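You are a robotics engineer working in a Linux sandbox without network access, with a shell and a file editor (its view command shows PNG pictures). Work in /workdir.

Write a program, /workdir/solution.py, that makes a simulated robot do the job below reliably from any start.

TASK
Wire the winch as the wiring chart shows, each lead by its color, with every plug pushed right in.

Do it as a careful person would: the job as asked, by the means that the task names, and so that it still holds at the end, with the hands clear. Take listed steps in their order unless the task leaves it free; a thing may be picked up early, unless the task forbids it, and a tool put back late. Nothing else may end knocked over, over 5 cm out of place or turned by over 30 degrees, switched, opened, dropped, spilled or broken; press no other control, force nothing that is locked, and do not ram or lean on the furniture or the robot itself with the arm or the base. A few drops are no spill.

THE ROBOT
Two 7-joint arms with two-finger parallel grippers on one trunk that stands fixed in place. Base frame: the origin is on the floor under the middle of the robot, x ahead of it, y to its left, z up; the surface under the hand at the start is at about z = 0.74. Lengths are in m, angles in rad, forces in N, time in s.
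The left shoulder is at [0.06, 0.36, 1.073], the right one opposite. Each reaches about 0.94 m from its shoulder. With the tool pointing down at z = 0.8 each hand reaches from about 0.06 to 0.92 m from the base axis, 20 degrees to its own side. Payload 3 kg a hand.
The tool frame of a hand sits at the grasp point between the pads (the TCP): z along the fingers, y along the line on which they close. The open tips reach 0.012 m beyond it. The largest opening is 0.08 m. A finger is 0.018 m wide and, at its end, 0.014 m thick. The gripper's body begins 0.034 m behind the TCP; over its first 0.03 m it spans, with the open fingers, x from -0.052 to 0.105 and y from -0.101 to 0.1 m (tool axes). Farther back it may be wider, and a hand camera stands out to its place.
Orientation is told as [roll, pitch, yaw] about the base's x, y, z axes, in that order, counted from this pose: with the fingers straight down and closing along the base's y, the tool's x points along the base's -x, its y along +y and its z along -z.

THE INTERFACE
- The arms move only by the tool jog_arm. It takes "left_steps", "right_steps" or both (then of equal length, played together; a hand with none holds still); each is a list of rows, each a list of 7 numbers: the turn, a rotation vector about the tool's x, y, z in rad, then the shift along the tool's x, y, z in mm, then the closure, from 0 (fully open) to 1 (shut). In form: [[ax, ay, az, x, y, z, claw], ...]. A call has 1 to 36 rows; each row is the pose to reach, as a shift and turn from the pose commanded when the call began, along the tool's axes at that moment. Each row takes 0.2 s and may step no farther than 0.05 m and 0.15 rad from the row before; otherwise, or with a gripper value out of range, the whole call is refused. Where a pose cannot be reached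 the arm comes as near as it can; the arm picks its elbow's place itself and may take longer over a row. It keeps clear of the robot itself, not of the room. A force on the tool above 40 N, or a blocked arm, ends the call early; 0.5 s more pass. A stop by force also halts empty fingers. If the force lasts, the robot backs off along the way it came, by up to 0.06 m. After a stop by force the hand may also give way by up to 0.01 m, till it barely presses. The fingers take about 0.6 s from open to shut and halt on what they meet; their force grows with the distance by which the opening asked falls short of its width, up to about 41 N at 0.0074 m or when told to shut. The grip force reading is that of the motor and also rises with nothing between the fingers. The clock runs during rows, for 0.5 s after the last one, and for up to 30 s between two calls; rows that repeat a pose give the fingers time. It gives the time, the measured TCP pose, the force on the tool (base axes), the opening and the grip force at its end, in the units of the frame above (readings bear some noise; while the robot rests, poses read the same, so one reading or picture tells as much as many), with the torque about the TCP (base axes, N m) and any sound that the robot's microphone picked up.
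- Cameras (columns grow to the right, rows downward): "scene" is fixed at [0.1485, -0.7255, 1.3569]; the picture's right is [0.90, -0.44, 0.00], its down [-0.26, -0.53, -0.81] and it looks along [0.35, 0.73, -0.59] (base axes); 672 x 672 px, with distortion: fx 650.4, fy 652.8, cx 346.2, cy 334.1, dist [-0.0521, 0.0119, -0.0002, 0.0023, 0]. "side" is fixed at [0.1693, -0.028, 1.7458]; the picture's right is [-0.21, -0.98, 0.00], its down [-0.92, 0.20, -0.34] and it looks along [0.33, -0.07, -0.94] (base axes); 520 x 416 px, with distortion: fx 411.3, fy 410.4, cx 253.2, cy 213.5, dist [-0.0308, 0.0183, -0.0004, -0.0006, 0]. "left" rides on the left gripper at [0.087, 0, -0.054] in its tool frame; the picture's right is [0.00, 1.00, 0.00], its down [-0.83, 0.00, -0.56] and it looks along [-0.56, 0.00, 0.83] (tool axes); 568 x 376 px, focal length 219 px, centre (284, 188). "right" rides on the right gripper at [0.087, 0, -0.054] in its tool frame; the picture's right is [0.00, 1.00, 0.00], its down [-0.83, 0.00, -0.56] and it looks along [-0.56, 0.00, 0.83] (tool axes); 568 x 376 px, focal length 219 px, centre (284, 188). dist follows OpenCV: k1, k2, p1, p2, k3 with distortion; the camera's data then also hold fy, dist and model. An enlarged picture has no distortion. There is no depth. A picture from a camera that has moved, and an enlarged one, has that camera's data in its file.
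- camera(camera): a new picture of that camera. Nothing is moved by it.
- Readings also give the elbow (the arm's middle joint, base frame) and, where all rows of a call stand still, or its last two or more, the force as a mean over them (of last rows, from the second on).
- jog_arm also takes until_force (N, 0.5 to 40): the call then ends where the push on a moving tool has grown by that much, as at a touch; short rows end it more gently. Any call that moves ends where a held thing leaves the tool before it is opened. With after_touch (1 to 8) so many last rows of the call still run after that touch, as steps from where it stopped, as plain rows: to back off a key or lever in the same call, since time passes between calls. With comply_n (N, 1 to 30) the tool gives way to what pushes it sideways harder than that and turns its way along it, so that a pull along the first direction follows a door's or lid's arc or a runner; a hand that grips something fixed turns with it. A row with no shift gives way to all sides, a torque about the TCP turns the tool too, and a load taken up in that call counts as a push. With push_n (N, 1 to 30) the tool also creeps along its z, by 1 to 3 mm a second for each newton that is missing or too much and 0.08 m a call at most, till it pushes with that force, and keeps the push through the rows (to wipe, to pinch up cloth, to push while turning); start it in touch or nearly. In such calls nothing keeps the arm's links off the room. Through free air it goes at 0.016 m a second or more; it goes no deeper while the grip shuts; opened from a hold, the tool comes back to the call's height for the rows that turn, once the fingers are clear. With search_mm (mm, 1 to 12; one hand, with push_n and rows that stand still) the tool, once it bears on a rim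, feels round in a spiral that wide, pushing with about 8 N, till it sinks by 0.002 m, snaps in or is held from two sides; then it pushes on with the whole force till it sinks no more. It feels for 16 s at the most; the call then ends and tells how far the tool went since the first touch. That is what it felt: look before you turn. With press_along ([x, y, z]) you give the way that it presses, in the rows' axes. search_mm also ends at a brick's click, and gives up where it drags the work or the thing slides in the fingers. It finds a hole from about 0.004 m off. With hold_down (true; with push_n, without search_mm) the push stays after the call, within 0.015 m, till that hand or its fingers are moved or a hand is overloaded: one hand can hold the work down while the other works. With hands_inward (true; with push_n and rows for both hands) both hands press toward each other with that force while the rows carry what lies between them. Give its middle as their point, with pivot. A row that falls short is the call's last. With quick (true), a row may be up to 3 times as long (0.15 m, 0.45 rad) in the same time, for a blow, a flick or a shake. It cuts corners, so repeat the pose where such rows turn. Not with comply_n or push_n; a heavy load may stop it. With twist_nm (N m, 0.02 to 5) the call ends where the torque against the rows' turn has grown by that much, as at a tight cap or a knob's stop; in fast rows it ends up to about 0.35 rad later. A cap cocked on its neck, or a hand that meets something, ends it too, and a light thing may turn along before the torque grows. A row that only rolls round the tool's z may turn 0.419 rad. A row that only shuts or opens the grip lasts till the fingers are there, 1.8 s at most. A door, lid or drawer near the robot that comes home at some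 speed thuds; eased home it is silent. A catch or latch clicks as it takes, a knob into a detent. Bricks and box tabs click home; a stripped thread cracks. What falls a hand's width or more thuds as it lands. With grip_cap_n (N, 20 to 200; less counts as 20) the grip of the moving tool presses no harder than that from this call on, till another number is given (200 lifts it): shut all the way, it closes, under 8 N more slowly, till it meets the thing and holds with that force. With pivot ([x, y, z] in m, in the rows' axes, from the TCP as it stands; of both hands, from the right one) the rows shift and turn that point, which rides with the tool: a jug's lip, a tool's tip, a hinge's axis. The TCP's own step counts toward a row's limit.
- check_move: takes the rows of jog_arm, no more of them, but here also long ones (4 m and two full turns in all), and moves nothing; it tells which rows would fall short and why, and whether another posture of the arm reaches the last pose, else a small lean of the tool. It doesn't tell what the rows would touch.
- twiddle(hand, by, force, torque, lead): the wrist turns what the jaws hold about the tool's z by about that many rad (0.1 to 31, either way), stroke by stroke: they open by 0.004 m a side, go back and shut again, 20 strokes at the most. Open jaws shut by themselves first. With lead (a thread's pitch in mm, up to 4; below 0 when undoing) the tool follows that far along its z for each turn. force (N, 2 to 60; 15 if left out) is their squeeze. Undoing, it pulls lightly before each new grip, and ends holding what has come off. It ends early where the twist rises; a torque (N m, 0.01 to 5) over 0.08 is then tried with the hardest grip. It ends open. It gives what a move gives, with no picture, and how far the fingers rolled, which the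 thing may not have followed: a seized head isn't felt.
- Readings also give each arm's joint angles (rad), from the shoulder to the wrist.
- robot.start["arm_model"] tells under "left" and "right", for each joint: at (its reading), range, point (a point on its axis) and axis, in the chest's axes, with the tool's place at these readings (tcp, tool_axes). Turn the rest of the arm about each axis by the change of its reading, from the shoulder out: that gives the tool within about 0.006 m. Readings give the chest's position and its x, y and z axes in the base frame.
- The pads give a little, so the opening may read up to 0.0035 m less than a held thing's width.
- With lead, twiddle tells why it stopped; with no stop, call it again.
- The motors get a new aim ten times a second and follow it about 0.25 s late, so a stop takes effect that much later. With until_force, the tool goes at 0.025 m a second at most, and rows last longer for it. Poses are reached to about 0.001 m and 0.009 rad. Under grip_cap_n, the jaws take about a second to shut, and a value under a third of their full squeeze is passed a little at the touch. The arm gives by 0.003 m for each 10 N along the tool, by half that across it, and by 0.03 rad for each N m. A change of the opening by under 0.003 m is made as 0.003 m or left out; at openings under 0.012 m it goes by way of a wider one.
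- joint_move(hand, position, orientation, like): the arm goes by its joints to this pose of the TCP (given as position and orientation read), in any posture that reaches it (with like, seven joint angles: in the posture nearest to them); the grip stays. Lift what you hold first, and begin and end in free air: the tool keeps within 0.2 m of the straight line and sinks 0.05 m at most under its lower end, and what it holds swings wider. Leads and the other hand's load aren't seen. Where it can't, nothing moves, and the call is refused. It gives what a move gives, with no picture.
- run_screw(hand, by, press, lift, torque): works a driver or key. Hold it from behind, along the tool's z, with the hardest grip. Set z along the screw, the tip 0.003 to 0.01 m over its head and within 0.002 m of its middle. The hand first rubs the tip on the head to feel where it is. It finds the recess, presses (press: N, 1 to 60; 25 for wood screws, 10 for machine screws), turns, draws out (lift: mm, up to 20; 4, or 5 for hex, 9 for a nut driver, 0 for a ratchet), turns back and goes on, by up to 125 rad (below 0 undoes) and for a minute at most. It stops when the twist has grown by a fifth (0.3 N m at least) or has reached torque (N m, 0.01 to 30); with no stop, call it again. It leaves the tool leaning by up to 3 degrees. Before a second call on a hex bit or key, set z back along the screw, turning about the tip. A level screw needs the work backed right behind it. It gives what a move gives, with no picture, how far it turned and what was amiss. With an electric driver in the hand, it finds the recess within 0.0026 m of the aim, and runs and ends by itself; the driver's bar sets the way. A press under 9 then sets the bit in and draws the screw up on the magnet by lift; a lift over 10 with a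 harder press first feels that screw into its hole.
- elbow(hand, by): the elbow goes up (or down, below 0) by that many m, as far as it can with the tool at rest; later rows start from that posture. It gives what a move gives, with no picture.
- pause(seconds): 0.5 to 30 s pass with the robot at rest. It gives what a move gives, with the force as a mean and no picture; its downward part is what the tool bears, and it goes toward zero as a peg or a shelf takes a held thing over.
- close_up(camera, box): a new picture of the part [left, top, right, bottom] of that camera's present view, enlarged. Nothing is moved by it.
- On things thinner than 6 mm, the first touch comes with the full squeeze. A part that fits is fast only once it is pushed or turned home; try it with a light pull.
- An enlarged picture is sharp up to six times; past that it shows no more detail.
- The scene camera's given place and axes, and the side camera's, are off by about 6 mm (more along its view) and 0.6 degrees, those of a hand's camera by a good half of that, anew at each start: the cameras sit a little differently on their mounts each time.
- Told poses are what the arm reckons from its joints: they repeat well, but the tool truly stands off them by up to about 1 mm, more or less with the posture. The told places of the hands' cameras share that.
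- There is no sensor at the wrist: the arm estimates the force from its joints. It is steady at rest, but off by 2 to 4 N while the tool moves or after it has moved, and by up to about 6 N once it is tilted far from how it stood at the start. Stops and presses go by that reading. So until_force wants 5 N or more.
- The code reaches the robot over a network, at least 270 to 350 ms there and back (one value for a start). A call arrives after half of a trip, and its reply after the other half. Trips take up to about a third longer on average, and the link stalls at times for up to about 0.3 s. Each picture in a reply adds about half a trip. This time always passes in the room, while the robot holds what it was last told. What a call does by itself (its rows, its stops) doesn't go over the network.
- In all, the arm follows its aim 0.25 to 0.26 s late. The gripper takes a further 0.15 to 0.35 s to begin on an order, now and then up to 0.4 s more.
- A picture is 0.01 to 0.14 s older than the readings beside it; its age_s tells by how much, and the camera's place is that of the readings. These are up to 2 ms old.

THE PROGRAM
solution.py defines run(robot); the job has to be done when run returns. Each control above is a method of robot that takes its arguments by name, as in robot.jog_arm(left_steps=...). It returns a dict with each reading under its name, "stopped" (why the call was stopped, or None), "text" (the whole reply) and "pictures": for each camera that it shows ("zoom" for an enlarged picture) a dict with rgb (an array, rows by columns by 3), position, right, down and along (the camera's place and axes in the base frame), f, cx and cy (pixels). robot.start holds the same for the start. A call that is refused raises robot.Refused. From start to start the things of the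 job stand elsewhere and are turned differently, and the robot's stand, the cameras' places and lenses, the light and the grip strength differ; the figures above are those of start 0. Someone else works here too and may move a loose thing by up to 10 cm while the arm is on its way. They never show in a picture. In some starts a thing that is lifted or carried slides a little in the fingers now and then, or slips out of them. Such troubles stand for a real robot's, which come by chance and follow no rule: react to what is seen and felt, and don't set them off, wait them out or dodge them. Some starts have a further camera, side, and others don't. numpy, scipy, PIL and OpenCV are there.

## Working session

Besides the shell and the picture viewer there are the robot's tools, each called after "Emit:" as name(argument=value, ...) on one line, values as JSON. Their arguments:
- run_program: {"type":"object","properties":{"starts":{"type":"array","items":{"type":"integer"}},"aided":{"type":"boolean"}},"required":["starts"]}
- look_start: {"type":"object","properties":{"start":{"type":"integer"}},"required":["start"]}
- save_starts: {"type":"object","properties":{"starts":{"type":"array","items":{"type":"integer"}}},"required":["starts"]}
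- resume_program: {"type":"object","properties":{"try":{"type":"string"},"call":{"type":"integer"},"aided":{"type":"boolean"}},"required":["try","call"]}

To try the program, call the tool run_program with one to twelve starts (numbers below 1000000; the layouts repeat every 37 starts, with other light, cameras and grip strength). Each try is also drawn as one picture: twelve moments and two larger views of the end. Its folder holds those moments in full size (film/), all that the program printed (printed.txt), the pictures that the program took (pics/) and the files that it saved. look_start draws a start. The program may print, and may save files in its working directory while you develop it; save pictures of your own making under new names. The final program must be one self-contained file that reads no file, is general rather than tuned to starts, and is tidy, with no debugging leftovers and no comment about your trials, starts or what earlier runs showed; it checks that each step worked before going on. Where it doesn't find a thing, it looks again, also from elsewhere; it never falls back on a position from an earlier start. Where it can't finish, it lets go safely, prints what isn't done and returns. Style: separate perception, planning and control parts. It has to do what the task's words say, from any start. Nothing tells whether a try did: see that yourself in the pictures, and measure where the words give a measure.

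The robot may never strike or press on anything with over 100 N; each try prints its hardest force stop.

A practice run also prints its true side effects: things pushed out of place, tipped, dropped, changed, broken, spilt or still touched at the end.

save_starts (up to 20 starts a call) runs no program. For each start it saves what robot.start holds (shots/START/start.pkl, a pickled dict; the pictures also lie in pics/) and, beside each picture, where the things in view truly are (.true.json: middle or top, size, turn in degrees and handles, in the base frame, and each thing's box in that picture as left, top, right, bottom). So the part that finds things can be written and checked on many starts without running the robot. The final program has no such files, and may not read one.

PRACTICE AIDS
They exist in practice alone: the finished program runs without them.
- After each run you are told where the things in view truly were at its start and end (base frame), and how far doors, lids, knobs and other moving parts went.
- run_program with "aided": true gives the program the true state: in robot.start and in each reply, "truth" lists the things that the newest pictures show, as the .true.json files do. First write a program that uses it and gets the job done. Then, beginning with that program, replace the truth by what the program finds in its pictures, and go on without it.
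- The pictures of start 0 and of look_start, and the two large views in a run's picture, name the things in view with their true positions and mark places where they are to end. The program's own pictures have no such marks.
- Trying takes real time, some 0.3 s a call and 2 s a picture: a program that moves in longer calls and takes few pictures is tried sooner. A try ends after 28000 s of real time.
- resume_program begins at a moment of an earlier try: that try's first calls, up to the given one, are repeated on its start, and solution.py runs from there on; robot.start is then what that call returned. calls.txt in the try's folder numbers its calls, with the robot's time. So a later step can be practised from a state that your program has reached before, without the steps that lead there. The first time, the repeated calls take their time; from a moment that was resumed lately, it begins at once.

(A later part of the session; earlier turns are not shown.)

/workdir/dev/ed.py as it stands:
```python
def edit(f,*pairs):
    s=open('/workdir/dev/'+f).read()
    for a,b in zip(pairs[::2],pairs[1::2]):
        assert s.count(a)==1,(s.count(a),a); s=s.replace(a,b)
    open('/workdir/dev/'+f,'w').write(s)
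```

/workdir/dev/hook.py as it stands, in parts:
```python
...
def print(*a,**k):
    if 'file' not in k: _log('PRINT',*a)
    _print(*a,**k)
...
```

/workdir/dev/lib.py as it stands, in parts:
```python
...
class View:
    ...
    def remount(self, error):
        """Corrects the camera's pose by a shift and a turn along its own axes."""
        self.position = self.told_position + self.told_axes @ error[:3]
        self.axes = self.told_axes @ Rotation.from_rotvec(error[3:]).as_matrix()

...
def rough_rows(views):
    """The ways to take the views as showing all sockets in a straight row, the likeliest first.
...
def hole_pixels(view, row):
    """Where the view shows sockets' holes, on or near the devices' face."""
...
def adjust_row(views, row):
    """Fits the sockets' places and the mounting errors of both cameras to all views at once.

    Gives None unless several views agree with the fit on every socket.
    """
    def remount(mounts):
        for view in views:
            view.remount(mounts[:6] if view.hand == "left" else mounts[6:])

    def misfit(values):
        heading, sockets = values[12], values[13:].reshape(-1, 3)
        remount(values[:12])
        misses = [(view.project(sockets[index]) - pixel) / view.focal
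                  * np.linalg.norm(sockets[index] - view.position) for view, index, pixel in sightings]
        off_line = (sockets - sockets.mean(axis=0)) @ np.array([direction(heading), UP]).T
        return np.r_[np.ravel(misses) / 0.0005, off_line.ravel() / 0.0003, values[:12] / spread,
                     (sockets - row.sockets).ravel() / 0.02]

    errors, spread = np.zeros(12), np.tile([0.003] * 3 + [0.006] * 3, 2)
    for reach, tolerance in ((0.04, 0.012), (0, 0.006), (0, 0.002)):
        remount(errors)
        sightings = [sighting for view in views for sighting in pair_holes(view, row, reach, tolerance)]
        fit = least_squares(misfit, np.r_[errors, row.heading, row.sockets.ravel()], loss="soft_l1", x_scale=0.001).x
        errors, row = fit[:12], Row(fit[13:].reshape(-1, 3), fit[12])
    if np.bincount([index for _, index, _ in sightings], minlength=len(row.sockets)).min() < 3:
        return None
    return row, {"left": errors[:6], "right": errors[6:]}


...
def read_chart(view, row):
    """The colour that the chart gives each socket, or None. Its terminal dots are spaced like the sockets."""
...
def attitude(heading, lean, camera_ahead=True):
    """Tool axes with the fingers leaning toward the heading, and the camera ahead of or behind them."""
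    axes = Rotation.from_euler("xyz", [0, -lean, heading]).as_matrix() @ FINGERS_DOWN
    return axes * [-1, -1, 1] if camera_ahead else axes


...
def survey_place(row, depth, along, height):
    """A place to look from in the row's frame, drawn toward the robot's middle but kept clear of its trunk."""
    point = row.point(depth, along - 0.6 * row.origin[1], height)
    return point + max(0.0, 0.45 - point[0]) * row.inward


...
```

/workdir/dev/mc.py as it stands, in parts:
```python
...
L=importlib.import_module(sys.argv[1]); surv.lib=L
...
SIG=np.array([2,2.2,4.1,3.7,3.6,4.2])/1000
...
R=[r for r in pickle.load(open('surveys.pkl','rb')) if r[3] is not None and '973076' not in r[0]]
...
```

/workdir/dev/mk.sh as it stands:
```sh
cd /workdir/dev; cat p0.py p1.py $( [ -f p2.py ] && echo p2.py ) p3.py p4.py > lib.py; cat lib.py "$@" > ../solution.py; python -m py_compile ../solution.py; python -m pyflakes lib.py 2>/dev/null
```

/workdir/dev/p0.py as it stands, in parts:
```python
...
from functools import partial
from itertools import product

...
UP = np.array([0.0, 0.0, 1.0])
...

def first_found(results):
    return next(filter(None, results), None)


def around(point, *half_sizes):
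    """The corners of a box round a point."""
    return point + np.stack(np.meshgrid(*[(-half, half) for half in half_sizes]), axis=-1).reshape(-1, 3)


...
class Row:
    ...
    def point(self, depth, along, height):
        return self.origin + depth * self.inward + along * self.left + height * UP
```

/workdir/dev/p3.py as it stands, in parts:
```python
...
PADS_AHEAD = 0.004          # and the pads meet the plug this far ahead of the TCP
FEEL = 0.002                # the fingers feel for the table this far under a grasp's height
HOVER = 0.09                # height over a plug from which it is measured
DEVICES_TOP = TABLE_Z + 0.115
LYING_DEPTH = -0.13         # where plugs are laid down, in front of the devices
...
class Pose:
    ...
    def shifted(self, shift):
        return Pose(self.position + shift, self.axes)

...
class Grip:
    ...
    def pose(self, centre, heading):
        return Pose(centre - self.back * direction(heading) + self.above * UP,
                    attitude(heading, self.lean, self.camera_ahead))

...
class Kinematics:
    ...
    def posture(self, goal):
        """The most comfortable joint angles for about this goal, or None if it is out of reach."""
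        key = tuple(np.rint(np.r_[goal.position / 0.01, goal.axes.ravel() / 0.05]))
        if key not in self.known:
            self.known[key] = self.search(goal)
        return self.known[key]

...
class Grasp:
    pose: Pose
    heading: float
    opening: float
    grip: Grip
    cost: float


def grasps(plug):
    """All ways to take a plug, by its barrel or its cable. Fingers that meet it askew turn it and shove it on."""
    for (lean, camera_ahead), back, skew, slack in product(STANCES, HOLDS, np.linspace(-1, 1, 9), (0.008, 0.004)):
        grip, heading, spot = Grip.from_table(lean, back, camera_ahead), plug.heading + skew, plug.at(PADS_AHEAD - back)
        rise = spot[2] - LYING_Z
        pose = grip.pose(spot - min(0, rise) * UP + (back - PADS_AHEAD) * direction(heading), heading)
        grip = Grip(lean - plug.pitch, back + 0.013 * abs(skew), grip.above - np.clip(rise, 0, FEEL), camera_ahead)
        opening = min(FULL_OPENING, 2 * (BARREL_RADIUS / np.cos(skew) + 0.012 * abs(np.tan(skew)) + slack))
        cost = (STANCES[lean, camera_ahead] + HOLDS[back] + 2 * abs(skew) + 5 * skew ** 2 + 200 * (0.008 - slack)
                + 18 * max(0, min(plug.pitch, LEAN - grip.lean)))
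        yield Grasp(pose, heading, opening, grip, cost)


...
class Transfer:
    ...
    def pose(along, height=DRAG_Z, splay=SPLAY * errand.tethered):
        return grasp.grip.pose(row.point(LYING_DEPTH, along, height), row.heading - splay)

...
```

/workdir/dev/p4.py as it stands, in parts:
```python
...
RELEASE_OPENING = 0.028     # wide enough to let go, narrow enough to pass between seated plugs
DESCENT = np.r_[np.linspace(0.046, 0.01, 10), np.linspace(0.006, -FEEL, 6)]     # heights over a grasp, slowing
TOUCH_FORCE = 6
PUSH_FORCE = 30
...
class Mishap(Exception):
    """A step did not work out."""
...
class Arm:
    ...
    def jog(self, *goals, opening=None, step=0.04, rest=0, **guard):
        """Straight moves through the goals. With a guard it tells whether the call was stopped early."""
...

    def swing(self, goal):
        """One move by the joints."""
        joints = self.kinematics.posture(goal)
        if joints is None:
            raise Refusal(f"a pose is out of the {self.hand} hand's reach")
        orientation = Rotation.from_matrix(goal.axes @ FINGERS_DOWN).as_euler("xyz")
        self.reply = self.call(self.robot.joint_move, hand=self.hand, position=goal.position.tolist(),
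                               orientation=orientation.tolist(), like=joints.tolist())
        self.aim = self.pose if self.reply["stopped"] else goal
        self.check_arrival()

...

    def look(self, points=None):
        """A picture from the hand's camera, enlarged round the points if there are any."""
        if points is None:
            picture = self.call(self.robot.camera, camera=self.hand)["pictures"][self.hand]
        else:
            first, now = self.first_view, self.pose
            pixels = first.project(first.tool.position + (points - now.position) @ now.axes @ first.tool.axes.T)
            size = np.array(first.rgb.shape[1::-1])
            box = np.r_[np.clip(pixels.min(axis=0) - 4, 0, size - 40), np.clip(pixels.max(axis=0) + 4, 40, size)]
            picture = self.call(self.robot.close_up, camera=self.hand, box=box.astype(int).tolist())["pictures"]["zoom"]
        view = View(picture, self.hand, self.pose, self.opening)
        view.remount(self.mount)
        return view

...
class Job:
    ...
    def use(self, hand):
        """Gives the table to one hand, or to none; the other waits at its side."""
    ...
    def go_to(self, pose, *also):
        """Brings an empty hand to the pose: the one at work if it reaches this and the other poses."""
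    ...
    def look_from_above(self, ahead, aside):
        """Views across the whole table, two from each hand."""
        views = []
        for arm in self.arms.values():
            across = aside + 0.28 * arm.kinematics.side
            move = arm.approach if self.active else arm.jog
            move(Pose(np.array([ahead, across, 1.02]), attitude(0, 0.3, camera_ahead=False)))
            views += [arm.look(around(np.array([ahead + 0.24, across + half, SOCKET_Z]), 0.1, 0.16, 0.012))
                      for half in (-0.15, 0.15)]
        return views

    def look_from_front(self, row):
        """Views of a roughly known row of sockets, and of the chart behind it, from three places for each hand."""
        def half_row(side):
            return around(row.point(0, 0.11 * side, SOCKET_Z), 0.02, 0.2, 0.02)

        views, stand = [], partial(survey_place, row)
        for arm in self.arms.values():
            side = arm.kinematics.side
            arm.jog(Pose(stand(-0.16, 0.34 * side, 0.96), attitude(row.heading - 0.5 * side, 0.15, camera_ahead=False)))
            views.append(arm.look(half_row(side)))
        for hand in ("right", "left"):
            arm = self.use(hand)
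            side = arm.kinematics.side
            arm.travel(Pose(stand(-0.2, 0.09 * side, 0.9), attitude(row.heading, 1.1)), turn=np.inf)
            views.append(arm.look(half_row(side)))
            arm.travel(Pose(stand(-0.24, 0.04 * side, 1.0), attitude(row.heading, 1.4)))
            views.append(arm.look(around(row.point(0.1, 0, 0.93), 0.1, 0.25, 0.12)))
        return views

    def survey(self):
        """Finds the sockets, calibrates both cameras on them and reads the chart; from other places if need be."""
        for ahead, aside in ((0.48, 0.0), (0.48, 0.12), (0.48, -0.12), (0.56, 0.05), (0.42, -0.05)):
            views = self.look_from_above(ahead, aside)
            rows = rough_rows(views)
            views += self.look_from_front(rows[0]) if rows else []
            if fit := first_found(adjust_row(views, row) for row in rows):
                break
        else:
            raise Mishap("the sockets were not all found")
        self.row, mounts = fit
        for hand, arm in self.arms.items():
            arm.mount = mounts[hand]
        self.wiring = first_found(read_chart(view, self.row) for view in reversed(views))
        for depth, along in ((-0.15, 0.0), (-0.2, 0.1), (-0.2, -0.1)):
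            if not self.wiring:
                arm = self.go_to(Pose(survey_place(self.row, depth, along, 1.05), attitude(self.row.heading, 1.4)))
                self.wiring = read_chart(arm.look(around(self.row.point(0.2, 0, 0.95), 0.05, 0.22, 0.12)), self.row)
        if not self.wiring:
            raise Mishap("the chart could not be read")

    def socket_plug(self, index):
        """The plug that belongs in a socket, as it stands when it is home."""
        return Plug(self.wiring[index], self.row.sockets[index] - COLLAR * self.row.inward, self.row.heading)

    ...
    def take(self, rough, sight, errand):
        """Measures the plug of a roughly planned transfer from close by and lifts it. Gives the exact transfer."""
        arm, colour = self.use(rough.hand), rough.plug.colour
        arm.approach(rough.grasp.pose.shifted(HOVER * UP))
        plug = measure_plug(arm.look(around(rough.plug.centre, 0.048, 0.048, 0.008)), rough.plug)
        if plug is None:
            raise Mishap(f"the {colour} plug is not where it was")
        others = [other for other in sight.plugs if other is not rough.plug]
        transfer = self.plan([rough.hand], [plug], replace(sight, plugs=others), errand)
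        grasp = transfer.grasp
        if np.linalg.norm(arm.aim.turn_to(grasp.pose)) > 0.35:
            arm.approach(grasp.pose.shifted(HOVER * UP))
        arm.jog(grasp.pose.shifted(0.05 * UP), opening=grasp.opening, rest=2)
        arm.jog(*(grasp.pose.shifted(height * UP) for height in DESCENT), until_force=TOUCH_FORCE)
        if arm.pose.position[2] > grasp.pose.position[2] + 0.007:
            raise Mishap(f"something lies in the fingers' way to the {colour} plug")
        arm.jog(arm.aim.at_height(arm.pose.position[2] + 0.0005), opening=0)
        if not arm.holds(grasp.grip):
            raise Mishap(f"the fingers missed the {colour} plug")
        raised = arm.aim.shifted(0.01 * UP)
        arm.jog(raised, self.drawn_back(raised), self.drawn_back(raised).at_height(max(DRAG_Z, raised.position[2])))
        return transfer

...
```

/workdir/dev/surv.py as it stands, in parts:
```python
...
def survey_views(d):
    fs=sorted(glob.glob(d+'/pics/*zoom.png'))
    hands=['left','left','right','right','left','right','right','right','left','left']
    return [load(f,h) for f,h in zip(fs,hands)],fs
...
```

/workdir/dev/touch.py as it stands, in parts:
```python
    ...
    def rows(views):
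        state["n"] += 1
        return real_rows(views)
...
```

```bash
cd /workdir/dev && grep -n "FEEL\|DESCENT\|Grasp(" p*.py | grep -v _old && python3 - <<'E'
from ed import edit
edit('p1.py',"for reach, tolerance in ((0.04, 0.012), (0, 0.006), (0, 0.002)):","for reach, tolerance in ((0.04, 0.012), (0, 0.005)):",
"    if np.bincount([index","    global DBG; DBG = row, np.bincount([index for _, index, _ in sightings], minlength=10).min(), len(sightings) / sum(len(hole_pixels(v, row)) for v in views), np.sqrt(np.mean(misfit(fit)[:2 * len(sightings)] ** 2)) * 0.5\n    if np.bincount([index")
edit('p4.py','''    def swing(self, goal):
        """One move by the joints."""
        joints = self.kinematics.posture(goal)
''','''    def swing(self, goal, like=None):
        """One move by the joints, into the posture given or else the one that is planned for the goal."""
        joints = self.kinematics.posture(goal) if like is None else np.array(like)
''',
'''    def look(self, points=None):''','''    def return_to_start(self):
        self.swing(self.first_view.tool, self.robot.start[f"{self.hand}_joint angles"])

    def look(self, points=None):''',
'''            move = arm.approach if self.active else arm.jog
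            move(Pose(''','''            arm.jog(Pose(''',
'''            rows = rough_rows(views)
            views += self.look_from_front(rows[0]) if rows else []
            if fit := first_found(adjust_row(views, row) for row in rows):
                break
''','''            if rows := rough_rows(views):
                views += self.look_from_front(rows[0])
                if fit := first_found(adjust_row(views, row) for row in rows):
                    break
                self.active = None
                for arm in self.arms.values():
                    arm.return_to_start()
''',
"DESCENT = np.r_[np.linspace(0.046, 0.01, 10), np.linspace(0.006, -FEEL, 6)]     # heights over a grasp, slowing\n","",
"        arm.jog(*(grasp.pose.shifted(height * UP) for height in DESCENT), until_force=TOUCH_FORCE)","        arm.jog(*grasp.descent(), until_force=TOUCH_FORCE)")
edit('p3.py','''    grip: Grip
    cost: float


def grasps''','''    grip: Grip
    cost: float
    sink: float = FEEL      # how far under the pose the hand is sent

    def descent(self):
        """The poses on the way down, closer together where the fingers may touch."""
        heights = np.r_[np.linspace(0.046, 0.01, 10), np.linspace(0.006, -self.sink, 5 + int(self.sink / 0.0015))]
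        return [self.pose.shifted(height * UP) for height in heights]


def grasps''',
"        yield Grasp(pose, heading, opening, grip, cost)","        yield Grasp(pose, heading, opening, grip, cost, FEEL if rise > FEEL else FEEL + TOUCH_TRAVEL)",
"FEEL = 0.002                # the fingers feel for the table this far under a grasp's height\n",
"FEEL = 0.002                # the fingers feel for the table this far under a grasp's height\nTOUCH_TRAVEL = 0.004        # and where they will meet it, this much farther, so that the touch stops them\n")
E
cat p0.py p1.py p2.py p3.py p4.py > lib.py; cat > mc2.py <<'E'
import sys
from mc import *
from sv3 import truth
def job2(i):
    rng=np.random.default_rng(1000+i)
    d,_,ref,m=R[i%len(R)]
    views,fs=surv.survey_views(d)
    e={h:rng.normal(size=6)*SIG*K for h in ('left','right')}
    for v in views:
        v.remount((m[:6] if v.hand=='left' else m[6:])-e[v.hand]); v.told_position,v.told_axes=v.position,v.axes; v.remount(np.zeros(6))
    out=[]
    for row in L.rough_rows(views[:4]):
        acc=L.adjust_row(views,row) is not None
        r,mn,share,rms=L.DBG
        out.append((acc,round(np.abs(r.sockets-ref).max()*1000,1),int(mn),round(share,2),round(rms,2)))
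    return i,out
if __name__=='__main__':
    with Pool(2) as p: O=p.map(job2,range(N))
    H=[h for i,o in O for h in o]
    good=[h for h in H if h[1]<3]; bad=[h for h in H if h[1]>=3]
    print('trials',len(O),'norow',sum(not o for i,o in O),'first accepted good',sum(next((h[1]<3 for h in o if h[0]),False) for i,o in O),'none accepted',sum(bool(o) and not any(h[0] for h in o) for i,o in O))
    print('good: n',len(good),'min sightings',min(h[2] for h in good),'share',min(h[3] for h in good),'rms',max(h[4] for h in good),'err',np.mean([h[1] for h in good]),max(h[1] for h in good))
    print('bad',[tuple(float(x) for x in h) for h in bad])
E
export OMP_NUM_THREADS=1 OPENBLAS_NUM_THREADS=1; time python3 mc2.py lib 3 110
```

```text
p3.py:10:FEEL = 0.002                # the fingers feel for the table this far under a grasp's height
p3.py:186:        grip = Grip(lean - plug.pitch, back + 0.013 * abs(skew), grip.above - np.clip(rise, 0, FEEL), camera_ahead)
p3.py:190:        yield Grasp(pose, heading, opening, grip, cost)
p4.py:7:DESCENT = np.r_[np.linspace(0.046, 0.01, 10), np.linspace(0.006, -FEEL, 6)]     # heights over a grasp, slowing
p4.py:271:        arm.jog(*(grasp.pose.shifted(height * UP) for height in DESCENT), until_force=TOUCH_FORCE)
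p4.py:403:        return arm, Grasp(pose, self.row.heading, RELEASE_OPENING, grip, 0)
trials 110 norow 1 first accepted good 105 none accepted 1
good: n 156 min sightings 1 share 0.48 rms 0.85 err 0.1608974358974359 1.4
bad [(0.0, 36.8, 2.0, 0.57, 0.63), (0.0, 27.5, 2.0, 0.77, 1.28), (0.0, 26.4, 2.0, 0.38, 0.72), (0.0, 29.2, 1.0, 0.46, 0.87), (0.0, 16.2, 2.0, 0.42, 0.19), (0.0, 31.0, 1.0, 0.67, 1.18), (1.0, 23.4, 3.0, 0.64, 0.67), (0.0, 43.4, 1.0, 0.78, 0.78), (0.0, 29.8, 1.0, 0.53, 1.3), (0.0, 40.2, 1.0, 0.58, 1.06), (0.0, 30.0, 2.0, 0.49, 1.37), (0.0, 24.9, 2.0, 0.76, 0.78), (0.0, 49.2, 0.0, 0.67, 0.84), (0.0, 31.0, 1.0, 0.5, 1.05), (0.0, 51.8, 2.0, 1.0, 0.2), (0.0, 27.1, 2.0, 0.83, 1.58), (0.0, 18.6, 2.0, 0.74, 1.09), (0.0, 44.0, 0.0, 0.54, 0.78), (0.0, 22.7, 0.0, 0.91, 0.22), (0.0, 29.4, 2.0, 0.8, 1.24), (1.0, 24.0, 3.0, 0.7, 0.68), (0.0, 7.6, 0.0, 0.42, 0.11), (0.0, 18.8, 2.0, 0.82, 1.49), (0.0, 12.0, 0.0, 0.92, 0.23), (0.0, 51.6, 0.0, 1.0, 0.23), (0.0, 51.2, 2.0, 0.96, 0.22), (0.0, 31.2, 2.0, 0.57, 1.43), (0.0, 41.9, 1.0, 0.62, 1.32), (0.0, 22.5, 0.0, 0.69, 1.31), (0.0, 3.4, 1.0, 0.64, 1.14), (0.0, 33.0, 2.0, 0.54, 1.39), (0.0, 48.0, 2.0, 0.71, 1.26), (0.0, 37.7, 1.0, 0.56, 1.46), (0.0, 45.1, 1.0, 0.46, 0.12), (0.0, 27.5, 2.0, 0.76, 1.02), (1.0, 45.1, 3.0, 0.9, 0.23), (0.0, 24.9, 2.0, 0.57, 1.57), (0.0, 27.5, 2.0, 0.79, 1.19), (0.0, 10.3, 1.0, 0.66, 0.72), (0.0, 62.0, 2.0, 0.59, 1.85), (0.0, 7.7, 1.0, 0.62, 0.22), (0.0, 51.8, 2.0, 1.0, 0.22), (1.0, 52.1, 3.0, 1.0, 0.15), (0.0, 14.1, 0.0, 0.91, 0.2), (0.0, 22.5, 2.0, 0.77, 1.07), (0.0, 29.2, 1.0, 0.54, 1.56), (0.0, 26.6, 2.0, 0.78, 1.04)]
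real	9m17.801s
user	17m32.078s
sys	0m31.155s
```

```bash
cd /workdir/dev && python3 - <<'E'
import re
s=open('p1.py').read()
s=re.sub(r"    global DBG;.*\n","",s); open('p1.py','w').write(s)
s=open('p4.py').read()
a=s.index('    def survey(self):'); b=s.index('    def socket_plug')
new='''    def chart_views(self, row):
        """Closer views of the chart, from one place after another."""
        for depth, along in ((-0.15, 0.0), (-0.2, 0.1), (-0.2, -0.1)):
            arm = self.go_to(Pose(survey_place(row, depth, along, 1.05), attitude(row.heading, 1.4)))
            yield arm.look(around(row.point(0.2, 0, 0.95), 0.05, 0.22, 0.12))

    def survey(self):
        """Finds the sockets, calibrates both cameras on them and reads the chart; from other places if need be."""
        for ahead, aside in ((0.48, 0.0), (0.48, 0.12), (0.48, -0.12), (0.56, 0.05), (0.42, -0.05)):
            views = self.look_from_above(ahead, aside)
            guesses = rough_rows(views)
            if not guesses:
                continue
            views += self.look_from_front(guesses[0])
            for row, mounts in filter(None, (adjust_row(views, guess) for guess in guesses)):
                for view in chain(reversed(views), self.chart_views(row)):
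                    if wiring := read_chart(view, row):
                        self.row, self.wiring = row, wiring
                        for hand, arm in self.arms.items():
                            arm.mount = mounts[hand]
                        return
            self.use(None)
            for arm in self.arms.values():
                arm.return_to_start()
        raise Mishap("the sockets were not all found, or the chart could not be read")

'''
open('p4.py','w').write(s[:a]+new+s[b:])
from ed import edit
edit('p0.py','''def first_found(results):
    return next(filter(None, results), None)


''','',"from itertools import product","from itertools import chain, product")
E
cat > sonly.py <<'E'


def run(robot):
    job = Job(robot)
    real_rows, real_chart, state = rough_rows, read_chart, {"n": 0, "charts": 0}
    forced = abs(robot.start["pictures"]["scene"]["position"][0] * 1000) % 4 < 1

    def rows(views):
        state["n"] += 1
        found = real_rows(views)
        state["guesses"] = len(found)
        return found

    def chart(view, row):
        state["charts"] += 1
        return None if forced and state["n"] < 2 else real_chart(view, row)
    globals()["rough_rows"], globals()["read_chart"] = rows, chart
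    job.survey()
    s = job.row.sockets
    x = round((s[:, 0].mean() - 0.04) / 0.05) * 0.05 + 0.04
    y = round((s[0, 1] - 0.295) / 0.05) * 0.05
    err = s[[0, 5, 9]] - [[x, y + 0.295, 0.782], [x, y - 0.05, 0.782], [x, y - 0.291, 0.782]]
    print("forced" if forced else "", state, np.round(err * 1000, 1).tolist(), "".join(c[0] + c[-1] for c in job.wiring) == "gnrdbkgnbkrdbeywywbe")
E
sh mk.sh sonly.py; awk 'length>120' lib.py; grep -n "first_found\|DBG\|DESCENT" lib.py; python3 - <<'E'
import random,glob
random.seed(5); print([random.randrange(1000,1000000) for _ in range(11)])
E
```

```text
[654159, 268853, 778820, 376951, 834820, 724985, 989230, 883388, 776839, 684704, 968127]
```

Emit:
run_program(starts=[973076,654159,268853,778820,376951,834820,724985,989230,883388,776839,684704,968127])

```text
start 973076: the program ran to its end; ended at 30 s after 19 calls; force stops 0; side effects: none; picture: runs/037_start973076/film.png
truly, at the start (base frame, m): green winch lead middle [0.594, -0.015, 0.743]; green bullet plug middle [0.707, 0.028, 0.747], turned -83.0 degrees; green bullet plug middle [0.71, -0.036, 0.747], turned -87.0 degrees; red winch lead middle [0.546, -0.233, 0.744]; red bullet plug middle [0.665, -0.22, 0.747], turned -99.0 degrees; red bullet plug middle [0.655, -0.283, 0.747], turned -99.0 degrees; black winch lead middle [0.565, -0.099, 0.744]; black bullet plug middle [0.683, -0.101, 0.747], turned -106.0 degrees; black bullet plug middle [0.673, -0.141, 0.747], turned -97.0 degrees; yellow winch lead middle [0.513, 0.302, 0.744]; yellow bullet plug middle [0.632, 0.293, 0.747], turned -110.0 degrees; yellow bullet plug middle [0.611, 0.233, 0.747], turned -110.0 degrees; blue winch lead middle [0.586, 0.195, 0.744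]; blue bullet plug middle [0.708, 0.196, 0.747], turned -108.0 degrees; blue bullet plug middle [0.688, 0.135, 0.747], turned -108.0 degrees
truly, at the end (base frame, m): green winch lead middle [0.594, -0.015, 0.743]; green bullet plug middle [0.707, 0.028, 0.747], turned -83.0 degrees; green bullet plug middle [0.71, -0.036, 0.747], turned -87.0 degrees; red winch lead middle [0.546, -0.233, 0.744]; red bullet plug middle [0.665, -0.22, 0.747], turned -99.0 degrees; red bullet plug middle [0.655, -0.283, 0.747], turned -99.0 degrees; black winch lead middle [0.565, -0.099, 0.744]; black bullet plug middle [0.683, -0.101, 0.747], turned -106.0 degrees; black bullet plug middle [0.673, -0.141, 0.747], turned -97.0 degrees; yellow winch lead middle [0.513, 0.302, 0.744]; yellow bullet plug middle [0.632, 0.293, 0.747], turned -110.0 degrees; yellow bullet plug middle [0.611, 0.233, 0.747], turned -110.0 degrees; blue winch lead middle [0.586, 0.195, 0.744]; blue bullet plug middle [0.708, 0.196, 0.747], turned -108.0 degrees; blue bullet plug middle [0.688, 0.135, 0.747], turned -108.0 degrees
 {'n': 1, 'charts': 1, 'guesses': 2} [[1.0, 3.0, -1.1], [1.0, 1.0, -1.4], [0.8, -0.4, -1.6]] True

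start 654159: the program ran to its end; ended at 31 s after 19 calls; force stops 0; side effects: none; picture: runs/037_start654159/film.png
truly, at the start (base frame, m): green winch lead middle [0.439, 0.038, 0.743]; green bullet plug middle [0.558, 0.057, 0.747], turned -97.0 degrees; green bullet plug middle [0.55, -0.007, 0.747], turned -97.0 degrees; red winch lead middle [0.467, -0.189, 0.744]; red bullet plug middle [0.585, -0.169, 0.747], turned -96.0 degrees; red bullet plug middle [0.579, -0.233, 0.747], turned -96.0 degrees; black winch lead middle [0.374, -0.059, 0.744]; black bullet plug middle [0.494, -0.055, 0.747], turned -104.0 degrees; black bullet plug middle [0.479, -0.117, 0.747], turned -104.0 degrees; yellow winch lead middle [0.456, 0.372, 0.744]; yellow bullet plug middle [0.574, 0.388, 0.747], turned -98.0 degrees; yellow bullet plug middle [0.566, 0.325, 0.747], turned -98.0 degrees; blue winch lead middle [0.449, 0.191, 0.744]; blue bullet plug middle [0.565, 0.222, 0.747], turned -91.0 degrees; blue bullet plug middle [0.564, 0.158, 0.747], turned -91.0 degrees
truly, at the end (base frame, m): green winch lead middle [0.439, 0.038, 0.743]; green bullet plug middle [0.558, 0.057, 0.747], turned -97.0 degrees; green bullet plug middle [0.55, -0.007, 0.747], turned -97.0 degrees; red winch lead middle [0.467, -0.189, 0.744]; red bullet plug middle [0.585, -0.169, 0.747], turned -96.0 degrees; red bullet plug middle [0.579, -0.233, 0.747], turned -96.0 degrees; black winch lead middle [0.374, -0.059, 0.744]; black bullet plug middle [0.494, -0.055, 0.747], turned -104.0 degrees; black bullet plug middle [0.479, -0.117, 0.747], turned -104.0 degrees; yellow winch lead middle [0.456, 0.372, 0.744]; yellow bullet plug middle [0.574, 0.388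, 0.747], turned -98.0 degrees; yellow bullet plug middle [0.566, 0.325, 0.747], turned -98.0 degrees; blue winch lead middle [0.449, 0.191, 0.744]; blue bullet plug middle [0.565, 0.222, 0.747], turned -91.0 degrees; blue bullet plug middle [0.564, 0.158, 0.747], turned -91.0 degrees
 {'n': 1, 'charts': 1, 'guesses': 2} [[-2.1, -1.7, -0.1], [-0.8, -0.3, 0.1], [0.3, 0.2, 0.4]] True

start 268853: the program ran to its end; ended at 30 s after 19 calls; force stops 0; side effects: none; picture: runs/037_start268853/film.png
truly, at the start (base frame, m): green winch lead middle [0.559, 0.025, 0.743]; green bullet plug middle [0.676, 0.053, 0.747], turned -92.0 degrees; green bullet plug middle [0.674, -0.011, 0.747], turned -92.0 degrees; red winch lead middle [0.463, -0.303, 0.744]; red bullet plug middle [0.569, -0.247, 0.747], turned -78.0 degrees; red bullet plug middle [0.582, -0.31, 0.747], turned -78.0 degrees; black winch lead middle [0.534, -0.077, 0.744]; black bullet plug middle [0.644, -0.123, 0.747], turned -128.0 degrees; black bullet plug middle [0.605, -0.173, 0.747], turned -128.0 degrees; yellow winch lead middle [0.554, 0.305, 0.746]; yellow bullet plug middle [0.655, 0.368, 0.747], turned -72.0 degrees; yellow bullet plug middle [0.669, 0.322, 0.748], turned -68.0 degrees; blue winch lead middle [0.543, 0.225, 0.747]; blue bullet plug middle [0.657, 0.21, 0.747], turned -114.0 degrees; blue bullet plug middle [0.64, 0.149, 0.747], turned -114.0 degrees
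truly, at the end (base frame, m): green winch lead middle [0.559, 0.025, 0.743]; green bullet plug middle [0.676, 0.053, 0.747], turned -92.0 degrees; green bullet plug middle [0.674, -0.011, 0.747], turned -92.0 degrees; red winch lead middle [0.463, -0.303, 0.744]; red bullet plug middle [0.569, -0.247, 0.747], turned -78.0 degrees; red bullet plug middle [0.582, -0.31, 0.747], turned -78.0 degrees; black winch lead middle [0.534, -0.077, 0.744]; black bullet plug middle [0.644, -0.123, 0.747], turned -128.0 degrees; black bullet plug middle [0.605, -0.173, 0.747], turned -128.0 degrees; yellow winch lead middle [0.554, 0.305, 0.746]; yellow bullet plug middle [0.655, 0.368, 0.747], turned -72.0 degrees; yellow bullet plug middle [0.669, 0.322, 0.748], turned -68.0 degrees; blue winch lead middle [0.543, 0.225, 0.747]; blue bullet plug middle [0.657, 0.21, 0.747], turned -114.0 degrees; blue bullet plug middle [0.64, 0.149, 0.747], turned -114.0 degrees
 {'n': 1, 'charts': 1, 'guesses': 1} [[-0.7, -0.5, -0.3], [-1.2, -0.2, -0.4], [-1.5, 0.7, -0.5]] True

start 778820: the program ran to its end; ended at 30 s after 19 calls; force stops 0; side effects: none; picture: runs/037_start778820/film.png
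truly, at the start (base frame, m): green winch lead middle [0.484, 0.038, 0.743]; green bullet plug middle [0.603, 0.051, 0.747], turned -100.0 degrees; green bullet plug middle [0.593, -0.013, 0.747], turned -100.0 degrees; red winch lead middle [0.503, -0.211, 0.744]; red bullet plug middle [0.617, -0.247, 0.747], turned -124.0 degrees; red bullet plug middle [0.581, -0.301, 0.747], turned -123.0 degrees; black winch lead middle [0.461, -0.158, 0.746]; black bullet plug middle [0.555, -0.084, 0.747], turned -66.0 degrees; black bullet plug middle [0.574, -0.131, 0.748], turned -62.0 degrees; yellow winch lead middle [0.519, 0.296, 0.744]; yellow bullet plug middle [0.633, 0.329, 0.747], turned -89.0 degrees; yellow bullet plug middle [0.634, 0.265, 0.747], turned -89.0 degrees; blue winch lead middle [0.483, 0.172, 0.744]; blue bullet plug middle [0.6, 0.198, 0.747], turned -93.0 degrees; blue bullet plug middle [0.597, 0.134, 0.747], turned -93.0 degrees
truly, at the end (base frame, m): green winch lead middle [0.484, 0.038, 0.743]; green bullet plug middle [0.603, 0.051, 0.747], turned -100.0 degrees; green bullet plug middle [0.593, -0.013, 0.747], turned -100.0 degrees; red winch lead middle [0.503, -0.211, 0.744]; red bullet plug middle [0.617, -0.247, 0.747], turned -124.0 degrees; red bullet plug middle [0.581, -0.301, 0.747], turned -123.0 degrees; black winch lead middle [0.461, -0.158, 0.746]; black bullet plug middle [0.555, -0.084, 0.747], turned -66.0 degrees; black bullet plug middle [0.574, -0.131, 0.748], turned -62.0 degrees; yellow winch lead middle [0.519, 0.296, 0.744]; yellow bullet plug middle [0.633, 0.329, 0.747], turned -89.0 degrees; yellow bullet plug middle [0.634, 0.265, 0.747], turned -89.0 degrees; blue winch lead middle [0.483, 0.172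, 0.744]; blue bullet plug middle [0.6, 0.198, 0.747], turned -93.0 degrees; blue bullet plug middle [0.597, 0.134, 0.747], turned -93.0 degrees
 {'n': 1, 'charts': 1, 'guesses': 1} [[-1.0, 1.1, -0.3], [0.1, 1.1, -0.4], [0.9, 0.5, -0.3]] True

start 376951: the program ran to its end; ended at 30 s after 19 calls; force stops 0; side effects: none; picture: runs/037_start376951/film.png
truly, at the start (base frame, m): green winch lead middle [0.507, -0.013, 0.743]; green bullet plug middle [0.619, 0.031, 0.747], turned -84.0 degrees; green bullet plug middle [0.625, -0.032, 0.747], turned -85.0 degrees; red winch lead middle [0.525, -0.347, 0.744]; red bullet plug middle [0.619, -0.273, 0.747], turned -68.0 degrees; red bullet plug middle [0.643, -0.332, 0.747], turned -67.0 degrees; black winch lead middle [0.492, -0.087, 0.746]; black bullet plug middle [0.61, -0.105, 0.747], turned -113.0 degrees; black bullet plug middle [0.588, -0.158, 0.747], turned -112.0 degrees; yellow winch lead middle [0.477, 0.387, 0.744]; yellow bullet plug middle [0.59, 0.347, 0.747], turned -125.0 degrees; yellow bullet plug middle [0.553, 0.294, 0.747], turned -125.0 degrees; blue winch lead middle [0.45, 0.192, 0.744]; blue bullet plug middle [0.566, 0.22, 0.747], turned -92.0 degrees; blue bullet plug middle [0.564, 0.156, 0.747], turned -92.0 degrees
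truly, at the end (base frame, m): green winch lead middle [0.507, -0.013, 0.743]; green bullet plug middle [0.619, 0.031, 0.747], turned -84.0 degrees; green bullet plug middle [0.625, -0.032, 0.747], turned -85.0 degrees; red winch lead middle [0.525, -0.347, 0.744]; red bullet plug middle [0.619, -0.273, 0.747], turned -68.0 degrees; red bullet plug middle [0.643, -0.332, 0.747], turned -67.0 degrees; black winch lead middle [0.492, -0.087, 0.746]; black bullet plug middle [0.61, -0.105, 0.747], turned -113.0 degrees; black bullet plug middle [0.588, -0.158, 0.747], turned -112.0 degrees; yellow winch lead middle [0.477, 0.387, 0.744]; yellow bullet plug middle [0.59, 0.347, 0.747], turned -125.0 degrees; yellow bullet plug middle [0.553, 0.294, 0.747], turned -125.0 degrees; blue winch lead middle [0.45, 0.192, 0.744]; blue bullet plug middle [0.566, 0.22, 0.747], turned -92.0 degrees; blue bullet plug middle [0.564, 0.156, 0.747], turned -92.0 degrees
 {'n': 1, 'charts': 1, 'guesses': 2} [[-2.8, -1.3, -1.2], [-0.2, -0.7, -0.8], [1.4, -0.5, -0.0]] True

start 834820: the program ran to its end; ended at 30 s after 19 calls; force stops 0; side effects: none; picture: runs/037_start834820/film.png
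truly, at the start (base frame, m): green winch lead middle [0.514, 0.079, 0.743]; green bullet plug middle [0.634, 0.073, 0.747], turned -108.0 degrees; green bullet plug middle [0.614, 0.012, 0.747], turned -108.0 degrees; red winch lead middle [0.524, -0.194, 0.744]; red bullet plug middle [0.642, -0.218, 0.747], turned -117.0 degrees; red bullet plug middle [0.613, -0.275, 0.747], turned -117.0 degrees; black winch lead middle [0.492, -0.07, 0.744]; black bullet plug middle [0.606, -0.034, 0.747], turned -88.0 degrees; black bullet plug middle [0.608, -0.098, 0.747], turned -88.0 degrees; yellow winch lead middle [0.508, 0.261, 0.748]; yellow bullet plug middle [0.559, 0.366, 0.747], turned -42.0 degrees; yellow bullet plug middle [0.598, 0.338, 0.748], turned -36.0 degrees; blue winch lead middle [0.519, 0.222, 0.744]; blue bullet plug middle [0.633, 0.258, 0.747], turned -88.0 degrees; blue bullet plug middle [0.635, 0.194, 0.747], turned -88.0 degrees
truly, at the end (base frame, m): green winch lead middle [0.514, 0.079, 0.743]; green bullet plug middle [0.634, 0.073, 0.747], turned -108.0 degrees; green bullet plug middle [0.614, 0.012, 0.747], turned -108.0 degrees; red winch lead middle [0.524, -0.194, 0.744]; red bullet plug middle [0.642, -0.218, 0.747], turned -117.0 degrees; red bullet plug middle [0.613, -0.275, 0.747], turned -117.0 degrees; black winch lead middle [0.492, -0.07, 0.744]; black bullet plug middle [0.606, -0.034, 0.747], turned -88.0 degrees; black bullet plug middle [0.608, -0.098, 0.747], turned -88.0 degrees; yellow winch lead middle [0.508, 0.261, 0.748]; yellow bullet plug middle [0.559, 0.366, 0.747], turned -42.0 degrees; yellow bullet plug middle [0.598, 0.338, 0.748], turned -36.0 degrees; blue winch lead middle [0.519, 0.222,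 0.744]; blue bullet plug middle [0.633, 0.258, 0.747], turned -88.0 degrees; blue bullet plug middle [0.635, 0.194, 0.747], turned -88.0 degrees
 {'n': 1, 'charts': 1, 'guesses': 2} [[-0.6, -1.7, 0.1], [-0.3, -1.1, 0.4], [-0.2, -0.6, 0.8]] True

start 724985: the program ran to its end; ended at 91 s after 48 calls; force stops 0; side effects: none; picture: runs/037_start724985/film.png
truly, at the start (base frame, m): green winch lead middle [0.484, 0.038, 0.743]; green bullet plug middle [0.603, 0.051, 0.747], turned -100.0 degrees; green bullet plug middle [0.593, -0.013, 0.747], turned -100.0 degrees; red winch lead middle [0.503, -0.211, 0.744]; red bullet plug middle [0.617, -0.247, 0.747], turned -124.0 degrees; red bullet plug middle [0.581, -0.301, 0.747], turned -123.0 degrees; black winch lead middle [0.461, -0.158, 0.746]; black bullet plug middle [0.555, -0.084, 0.747], turned -66.0 degrees; black bullet plug middle [0.574, -0.131, 0.748], turned -62.0 degrees; yellow winch lead middle [0.519, 0.296, 0.744]; yellow bullet plug middle [0.633, 0.329, 0.747], turned -89.0 degrees; yellow bullet plug middle [0.634, 0.265, 0.747], turned -89.0 degrees; blue winch lead middle [0.483, 0.172, 0.744]; blue bullet plug middle [0.6, 0.198, 0.747], turned -93.0 degrees; blue bullet plug middle [0.597, 0.134, 0.747], turned -93.0 degrees
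truly, at the end (base frame, m): green winch lead middle [0.484, 0.038, 0.743]; green bullet plug middle [0.603, 0.051, 0.747], turned -100.0 degrees; green bullet plug middle [0.593, -0.013, 0.747], turned -100.0 degrees; red winch lead middle [0.503, -0.211, 0.744]; red bullet plug middle [0.617, -0.247, 0.747], turned -124.0 degrees; red bullet plug middle [0.581, -0.301, 0.747], turned -123.0 degrees; black winch lead middle [0.461, -0.158, 0.746]; black bullet plug middle [0.555, -0.084, 0.747], turned -66.0 degrees; black bullet plug middle [0.574, -0.131, 0.748], turned -62.0 degrees; yellow winch lead middle [0.519, 0.296, 0.744]; yellow bullet plug middle [0.633, 0.329, 0.747], turned -89.0 degrees; yellow bullet plug middle [0.634, 0.265, 0.747], turned -89.0 degrees; blue winch lead middle [0.483, 0.172, 0.744]; blue bullet plug middle [0.6, 0.198, 0.747], turned -93.0 degrees; blue bullet plug middle [0.597, 0.134, 0.747], turned -93.0 degrees
forced {'n': 2, 'charts': 14, 'guesses': 2} [[-1.1, 1.5, -0.3], [-0.3, 0.6, -0.3], [0.2, -0.2, -0.3]] True

start 989230: the program ran to its end; ended at 30 s after 19 calls; force stops 0; side effects: none; picture: runs/037_start989230/film.png
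truly, at the start (base frame, m): green winch lead middle [0.488, 0.039, 0.743]; green bullet plug middle [0.603, 0.005, 0.747], turned -122.0 degrees; green bullet plug middle [0.569, -0.049, 0.747], turned -122.0 degrees; red winch lead middle [0.399, -0.23, 0.745]; red bullet plug middle [0.514, -0.24, 0.747], turned 92.0 degrees; red bullet plug middle [0.479, -0.298, 0.75], turned 41.0 degrees; black winch lead middle [0.456, -0.155, 0.744]; black bullet plug middle [0.567, -0.11, 0.747], turned -83.0 degrees; black bullet plug middle [0.574, -0.173, 0.747], turned -83.0 degrees; yellow winch lead middle [0.439, 0.29, 0.744]; yellow bullet plug middle [0.553, 0.324, 0.747], turned -89.0 degrees; yellow bullet plug middle [0.555, 0.26, 0.747], turned -89.0 degrees; blue winch lead middle [0.505, 0.187, 0.744]; blue bullet plug middle [0.622, 0.214, 0.747], turned -92.0 degrees; blue bullet plug middle [0.619, 0.151, 0.747], turned -92.0 degrees
truly, at the end (base frame, m): green winch lead middle [0.488, 0.039, 0.743]; green bullet plug middle [0.603, 0.005, 0.747], turned -122.0 degrees; green bullet plug middle [0.569, -0.049, 0.747], turned -122.0 degrees; red winch lead middle [0.399, -0.23, 0.745]; red bullet plug middle [0.514, -0.24, 0.747], turned 92.0 degrees; red bullet plug middle [0.479, -0.298, 0.75], turned 41.0 degrees; black winch lead middle [0.456, -0.155, 0.744]; black bullet plug middle [0.567, -0.11, 0.747], turned -83.0 degrees; black bullet plug middle [0.574, -0.173, 0.747], turned -83.0 degrees; yellow winch lead middle [0.439, 0.29, 0.744]; yellow bullet plug middle [0.553, 0.324, 0.747], turned -89.0 degrees; yellow bullet plug middle [0.555, 0.26, 0.747], turned -89.0 degrees; blue winch lead middle [0.505, 0.187, 0.744]; blue bullet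 plug middle [0.622, 0.214, 0.747], turned -92.0 degrees; blue bullet plug middle [0.619, 0.151, 0.747], turned -92.0 degrees
 {'n': 1, 'charts': 1, 'guesses': 1} [[-0.3, 1.2, -1.4], [0.9, -0.1, -1.2], [1.6, -1.3, -0.8]] True

start 883388: the program ran to its end; ended at 31 s after 19 calls; force stops 0; side effects: none; picture: runs/037_start883388/film.png
truly, at the start (base frame, m): green winch lead middle [0.594, -0.015, 0.743]; green bullet plug middle [0.707, 0.028, 0.747], turned -83.0 degrees; green bullet plug middle [0.71, -0.036, 0.747], turned -87.0 degrees; red winch lead middle [0.546, -0.233, 0.744]; red bullet plug middle [0.665, -0.22, 0.747], turned -99.0 degrees; red bullet plug middle [0.655, -0.283, 0.747], turned -99.0 degrees; black winch lead middle [0.565, -0.099, 0.744]; black bullet plug middle [0.683, -0.101, 0.747], turned -106.0 degrees; black bullet plug middle [0.673, -0.141, 0.747], turned -97.0 degrees; yellow winch lead middle [0.513, 0.302, 0.744]; yellow bullet plug middle [0.632, 0.293, 0.747], turned -110.0 degrees; yellow bullet plug middle [0.611, 0.233, 0.747], turned -110.0 degrees; blue winch lead middle [0.586, 0.195, 0.744]; blue bullet plug middle [0.708, 0.196, 0.747], turned -108.0 degrees; blue bullet plug middle [0.688, 0.135, 0.747], turned -108.0 degrees
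truly, at the end (base frame, m): green winch lead middle [0.594, -0.015, 0.743]; green bullet plug middle [0.707, 0.028, 0.747], turned -83.0 degrees; green bullet plug middle [0.71, -0.036, 0.747], turned -87.0 degrees; red winch lead middle [0.546, -0.233, 0.744]; red bullet plug middle [0.665, -0.22, 0.747], turned -99.0 degrees; red bullet plug middle [0.655, -0.283, 0.747], turned -99.0 degrees; black winch lead middle [0.565, -0.099, 0.744]; black bullet plug middle [0.683, -0.101, 0.747], turned -106.0 degrees; black bullet plug middle [0.673, -0.141, 0.747], turned -97.0 degrees; yellow winch lead middle [0.513, 0.302, 0.744]; yellow bullet plug middle [0.632, 0.293, 0.747], turned -110.0 degrees; yellow bullet plug middle [0.611, 0.233, 0.747], turned -110.0 degrees; blue winch lead middle [0.586, 0.195, 0.744]; blue bullet plug middle [0.708, 0.196, 0.747], turned -108.0 degrees; blue bullet plug middle [0.688, 0.135, 0.747], turned -108.0 degrees
 {'n': 1, 'charts': 1, 'guesses': 1} [[-1.5, 1.8, -1.1], [0.6, 0.8, -1.1], [1.9, -1.1, -0.9]] True

start 776839: the program ran to its end; ended at 93 s after 48 calls; force stops 0; side effects: none; picture: runs/037_start776839/film.png
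truly, at the start (base frame, m): green winch lead middle [0.466, -0.024, 0.743]; green bullet plug middle [0.579, 0.016, 0.747], turned -86.0 degrees; green bullet plug middle [0.583, -0.048, 0.747], turned -86.0 degrees; red winch lead middle [0.548, -0.33, 0.744]; red bullet plug middle [0.666, -0.352, 0.747], turned -116.0 degrees; red bullet plug middle [0.638, -0.409, 0.747], turned -116.0 degrees; black winch lead middle [0.447, -0.18, 0.744]; black bullet plug middle [0.558, -0.137, 0.747], turned -85.0 degrees; black bullet plug middle [0.564, -0.2, 0.747], turned -85.0 degrees; yellow winch lead middle [0.407, 0.219, 0.744]; yellow bullet plug middle [0.52, 0.258, 0.747], turned -86.0 degrees; yellow bullet plug middle [0.524, 0.194, 0.747], turned -86.0 degrees; blue winch lead middle [0.516, 0.134, 0.744]; blue bullet plug middle [0.635, 0.147, 0.747], turned -100.0 degrees; blue bullet plug middle [0.624, 0.083, 0.747], turned -100.0 degrees
truly, at the end (base frame, m): green winch lead middle [0.466, -0.024, 0.743]; green bullet plug middle [0.579, 0.016, 0.747], turned -86.0 degrees; green bullet plug middle [0.583, -0.048, 0.747], turned -86.0 degrees; red winch lead middle [0.548, -0.33, 0.744]; red bullet plug middle [0.666, -0.352, 0.747], turned -116.0 degrees; red bullet plug middle [0.638, -0.409, 0.747], turned -116.0 degrees; black winch lead middle [0.447, -0.18, 0.744]; black bullet plug middle [0.558, -0.137, 0.747], turned -85.0 degrees; black bullet plug middle [0.564, -0.2, 0.747], turned -85.0 degrees; yellow winch lead middle [0.407, 0.219, 0.744]; yellow bullet plug middle [0.52, 0.258, 0.747], turned -86.0 degrees; yellow bullet plug middle [0.524, 0.194, 0.747], turned -86.0 degrees; blue winch lead middle [0.516, 0.134, 0.744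]; blue bullet plug middle [0.635, 0.147, 0.747], turned -100.0 degrees; blue bullet plug middle [0.624, 0.083, 0.747], turned -100.0 degrees
forced {'n': 2, 'charts': 14, 'guesses': 1} [[-1.1, -0.9, 1.0], [-0.4, 0.2, 1.1], [0.1, 0.6, 1.3]] True

start 684704: the program ran to its end; ended at 98 s after 50 calls; force stops 0; side effects: none; picture: runs/037_start684704/film.png
truly, at the start (base frame, m): green winch lead middle [0.589, 0.105, 0.743]; green bullet plug middle [0.704, 0.111, 0.747], turned -103.0 degrees; green bullet plug middle [0.699, 0.048, 0.747], turned -103.0 degrees; red winch lead middle [0.603, -0.226, 0.744]; red bullet plug middle [0.722, -0.211, 0.747], turned -99.0 degrees; red bullet plug middle [0.712, -0.275, 0.747], turned -99.0 degrees; black winch lead middle [0.593, -0.005, 0.744]; black bullet plug middle [0.705, -0.044, 0.747], turned -124.0 degrees; black bullet plug middle [0.676, -0.09, 0.747], turned -122.0 degrees; yellow winch lead middle [0.565, 0.414, 0.744]; yellow bullet plug middle [0.681, 0.443, 0.747], turned -92.0 degrees; yellow bullet plug middle [0.679, 0.379, 0.747], turned -92.0 degrees; blue winch lead middle [0.611, 0.256, 0.744]; blue bullet plug middle [0.729, 0.272, 0.747], turned -98.0 degrees; blue bullet plug middle [0.721, 0.208, 0.747], turned -98.0 degrees
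truly, at the end (base frame, m): green winch lead middle [0.589, 0.105, 0.743]; green bullet plug middle [0.704, 0.111, 0.747], turned -103.0 degrees; green bullet plug middle [0.699, 0.048, 0.747], turned -103.0 degrees; red winch lead middle [0.603, -0.226, 0.744]; red bullet plug middle [0.722, -0.211, 0.747], turned -99.0 degrees; red bullet plug middle [0.712, -0.275, 0.747], turned -99.0 degrees; black winch lead middle [0.593, -0.005, 0.744]; black bullet plug middle [0.705, -0.044, 0.747], turned -124.0 degrees; black bullet plug middle [0.676, -0.09, 0.747], turned -122.0 degrees; yellow winch lead middle [0.565, 0.414, 0.744]; yellow bullet plug middle [0.681, 0.443, 0.747], turned -92.0 degrees; yellow bullet plug middle [0.679, 0.379, 0.747], turned -92.0 degrees; blue winch lead middle [0.611, 0.256, 0.744]; blue bullet plug middle [0.729, 0.272, 0.747], turned -98.0 degrees; blue bullet plug middle [0.721, 0.208, 0.747], turned -98.0 degrees
forced {'n': 2, 'charts': 14, 'guesses': 1} [[-2.3, 0.3, 0.4], [-0.5, 0.3, 0.9], [0.8, -0.2, 1.2]] True

start 968127: the program ran to its end; ended at 92 s after 48 calls; force stops 0; side effects: none; picture: runs/037_start968127/film.png
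truly, at the start (base frame, m): green winch lead middle [0.578, -0.05, 0.745]; green bullet plug middle [0.659, 0.04, 0.747], turned -56.0 degrees; green bullet plug middle [0.687, -0.009, 0.748], turned -55.0 degrees; red winch lead middle [0.588, -0.274, 0.744]; red bullet plug middle [0.697, -0.223, 0.747], turned -80.0 degrees; red bullet plug middle [0.707, -0.286, 0.747], turned -80.0 degrees; black winch lead middle [0.614, -0.102, 0.745]; black bullet plug middle [0.732, -0.081, 0.747], turned -94.0 degrees; black bullet plug middle [0.726, -0.142, 0.747], turned -94.0 degrees; yellow winch lead middle [0.588, 0.241, 0.744]; yellow bullet plug middle [0.698, 0.289, 0.747], turned -81.0 degrees; yellow bullet plug middle [0.707, 0.226, 0.747], turned -82.0 degrees; blue winch lead middle [0.53, 0.123, 0.745]; blue bullet plug middle [0.642, 0.135, 0.748], turned 105.0 degrees; blue bullet plug middle [0.631, 0.09, 0.751], turned 63.0 degrees
truly, at the end (base frame, m): green winch lead middle [0.578, -0.05, 0.745]; green bullet plug middle [0.659, 0.04, 0.747], turned -56.0 degrees; green bullet plug middle [0.687, -0.009, 0.748], turned -55.0 degrees; red winch lead middle [0.588, -0.274, 0.744]; red bullet plug middle [0.697, -0.223, 0.747], turned -80.0 degrees; red bullet plug middle [0.707, -0.286, 0.747], turned -80.0 degrees; black winch lead middle [0.614, -0.102, 0.745]; black bullet plug middle [0.732, -0.081, 0.747], turned -94.0 degrees; black bullet plug middle [0.726, -0.142, 0.747], turned -94.0 degrees; yellow winch lead middle [0.588, 0.241, 0.744]; yellow bullet plug middle [0.698, 0.289, 0.747], turned -81.0 degrees; yellow bullet plug middle [0.707, 0.226, 0.747], turned -82.0 degrees; blue winch lead middle [0.53, 0.123, 0.745]; blue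 bullet plug middle [0.642, 0.135, 0.748], turned 105.0 degrees; blue bullet plug middle [0.631, 0.09, 0.751], turned 63.0 degrees
forced {'n': 2, 'charts': 14, 'guesses': 1} [[0.1, 0.8, -1.7], [0.3, -0.6, -1.1], [0.5, -1.7, -0.7]] True
```

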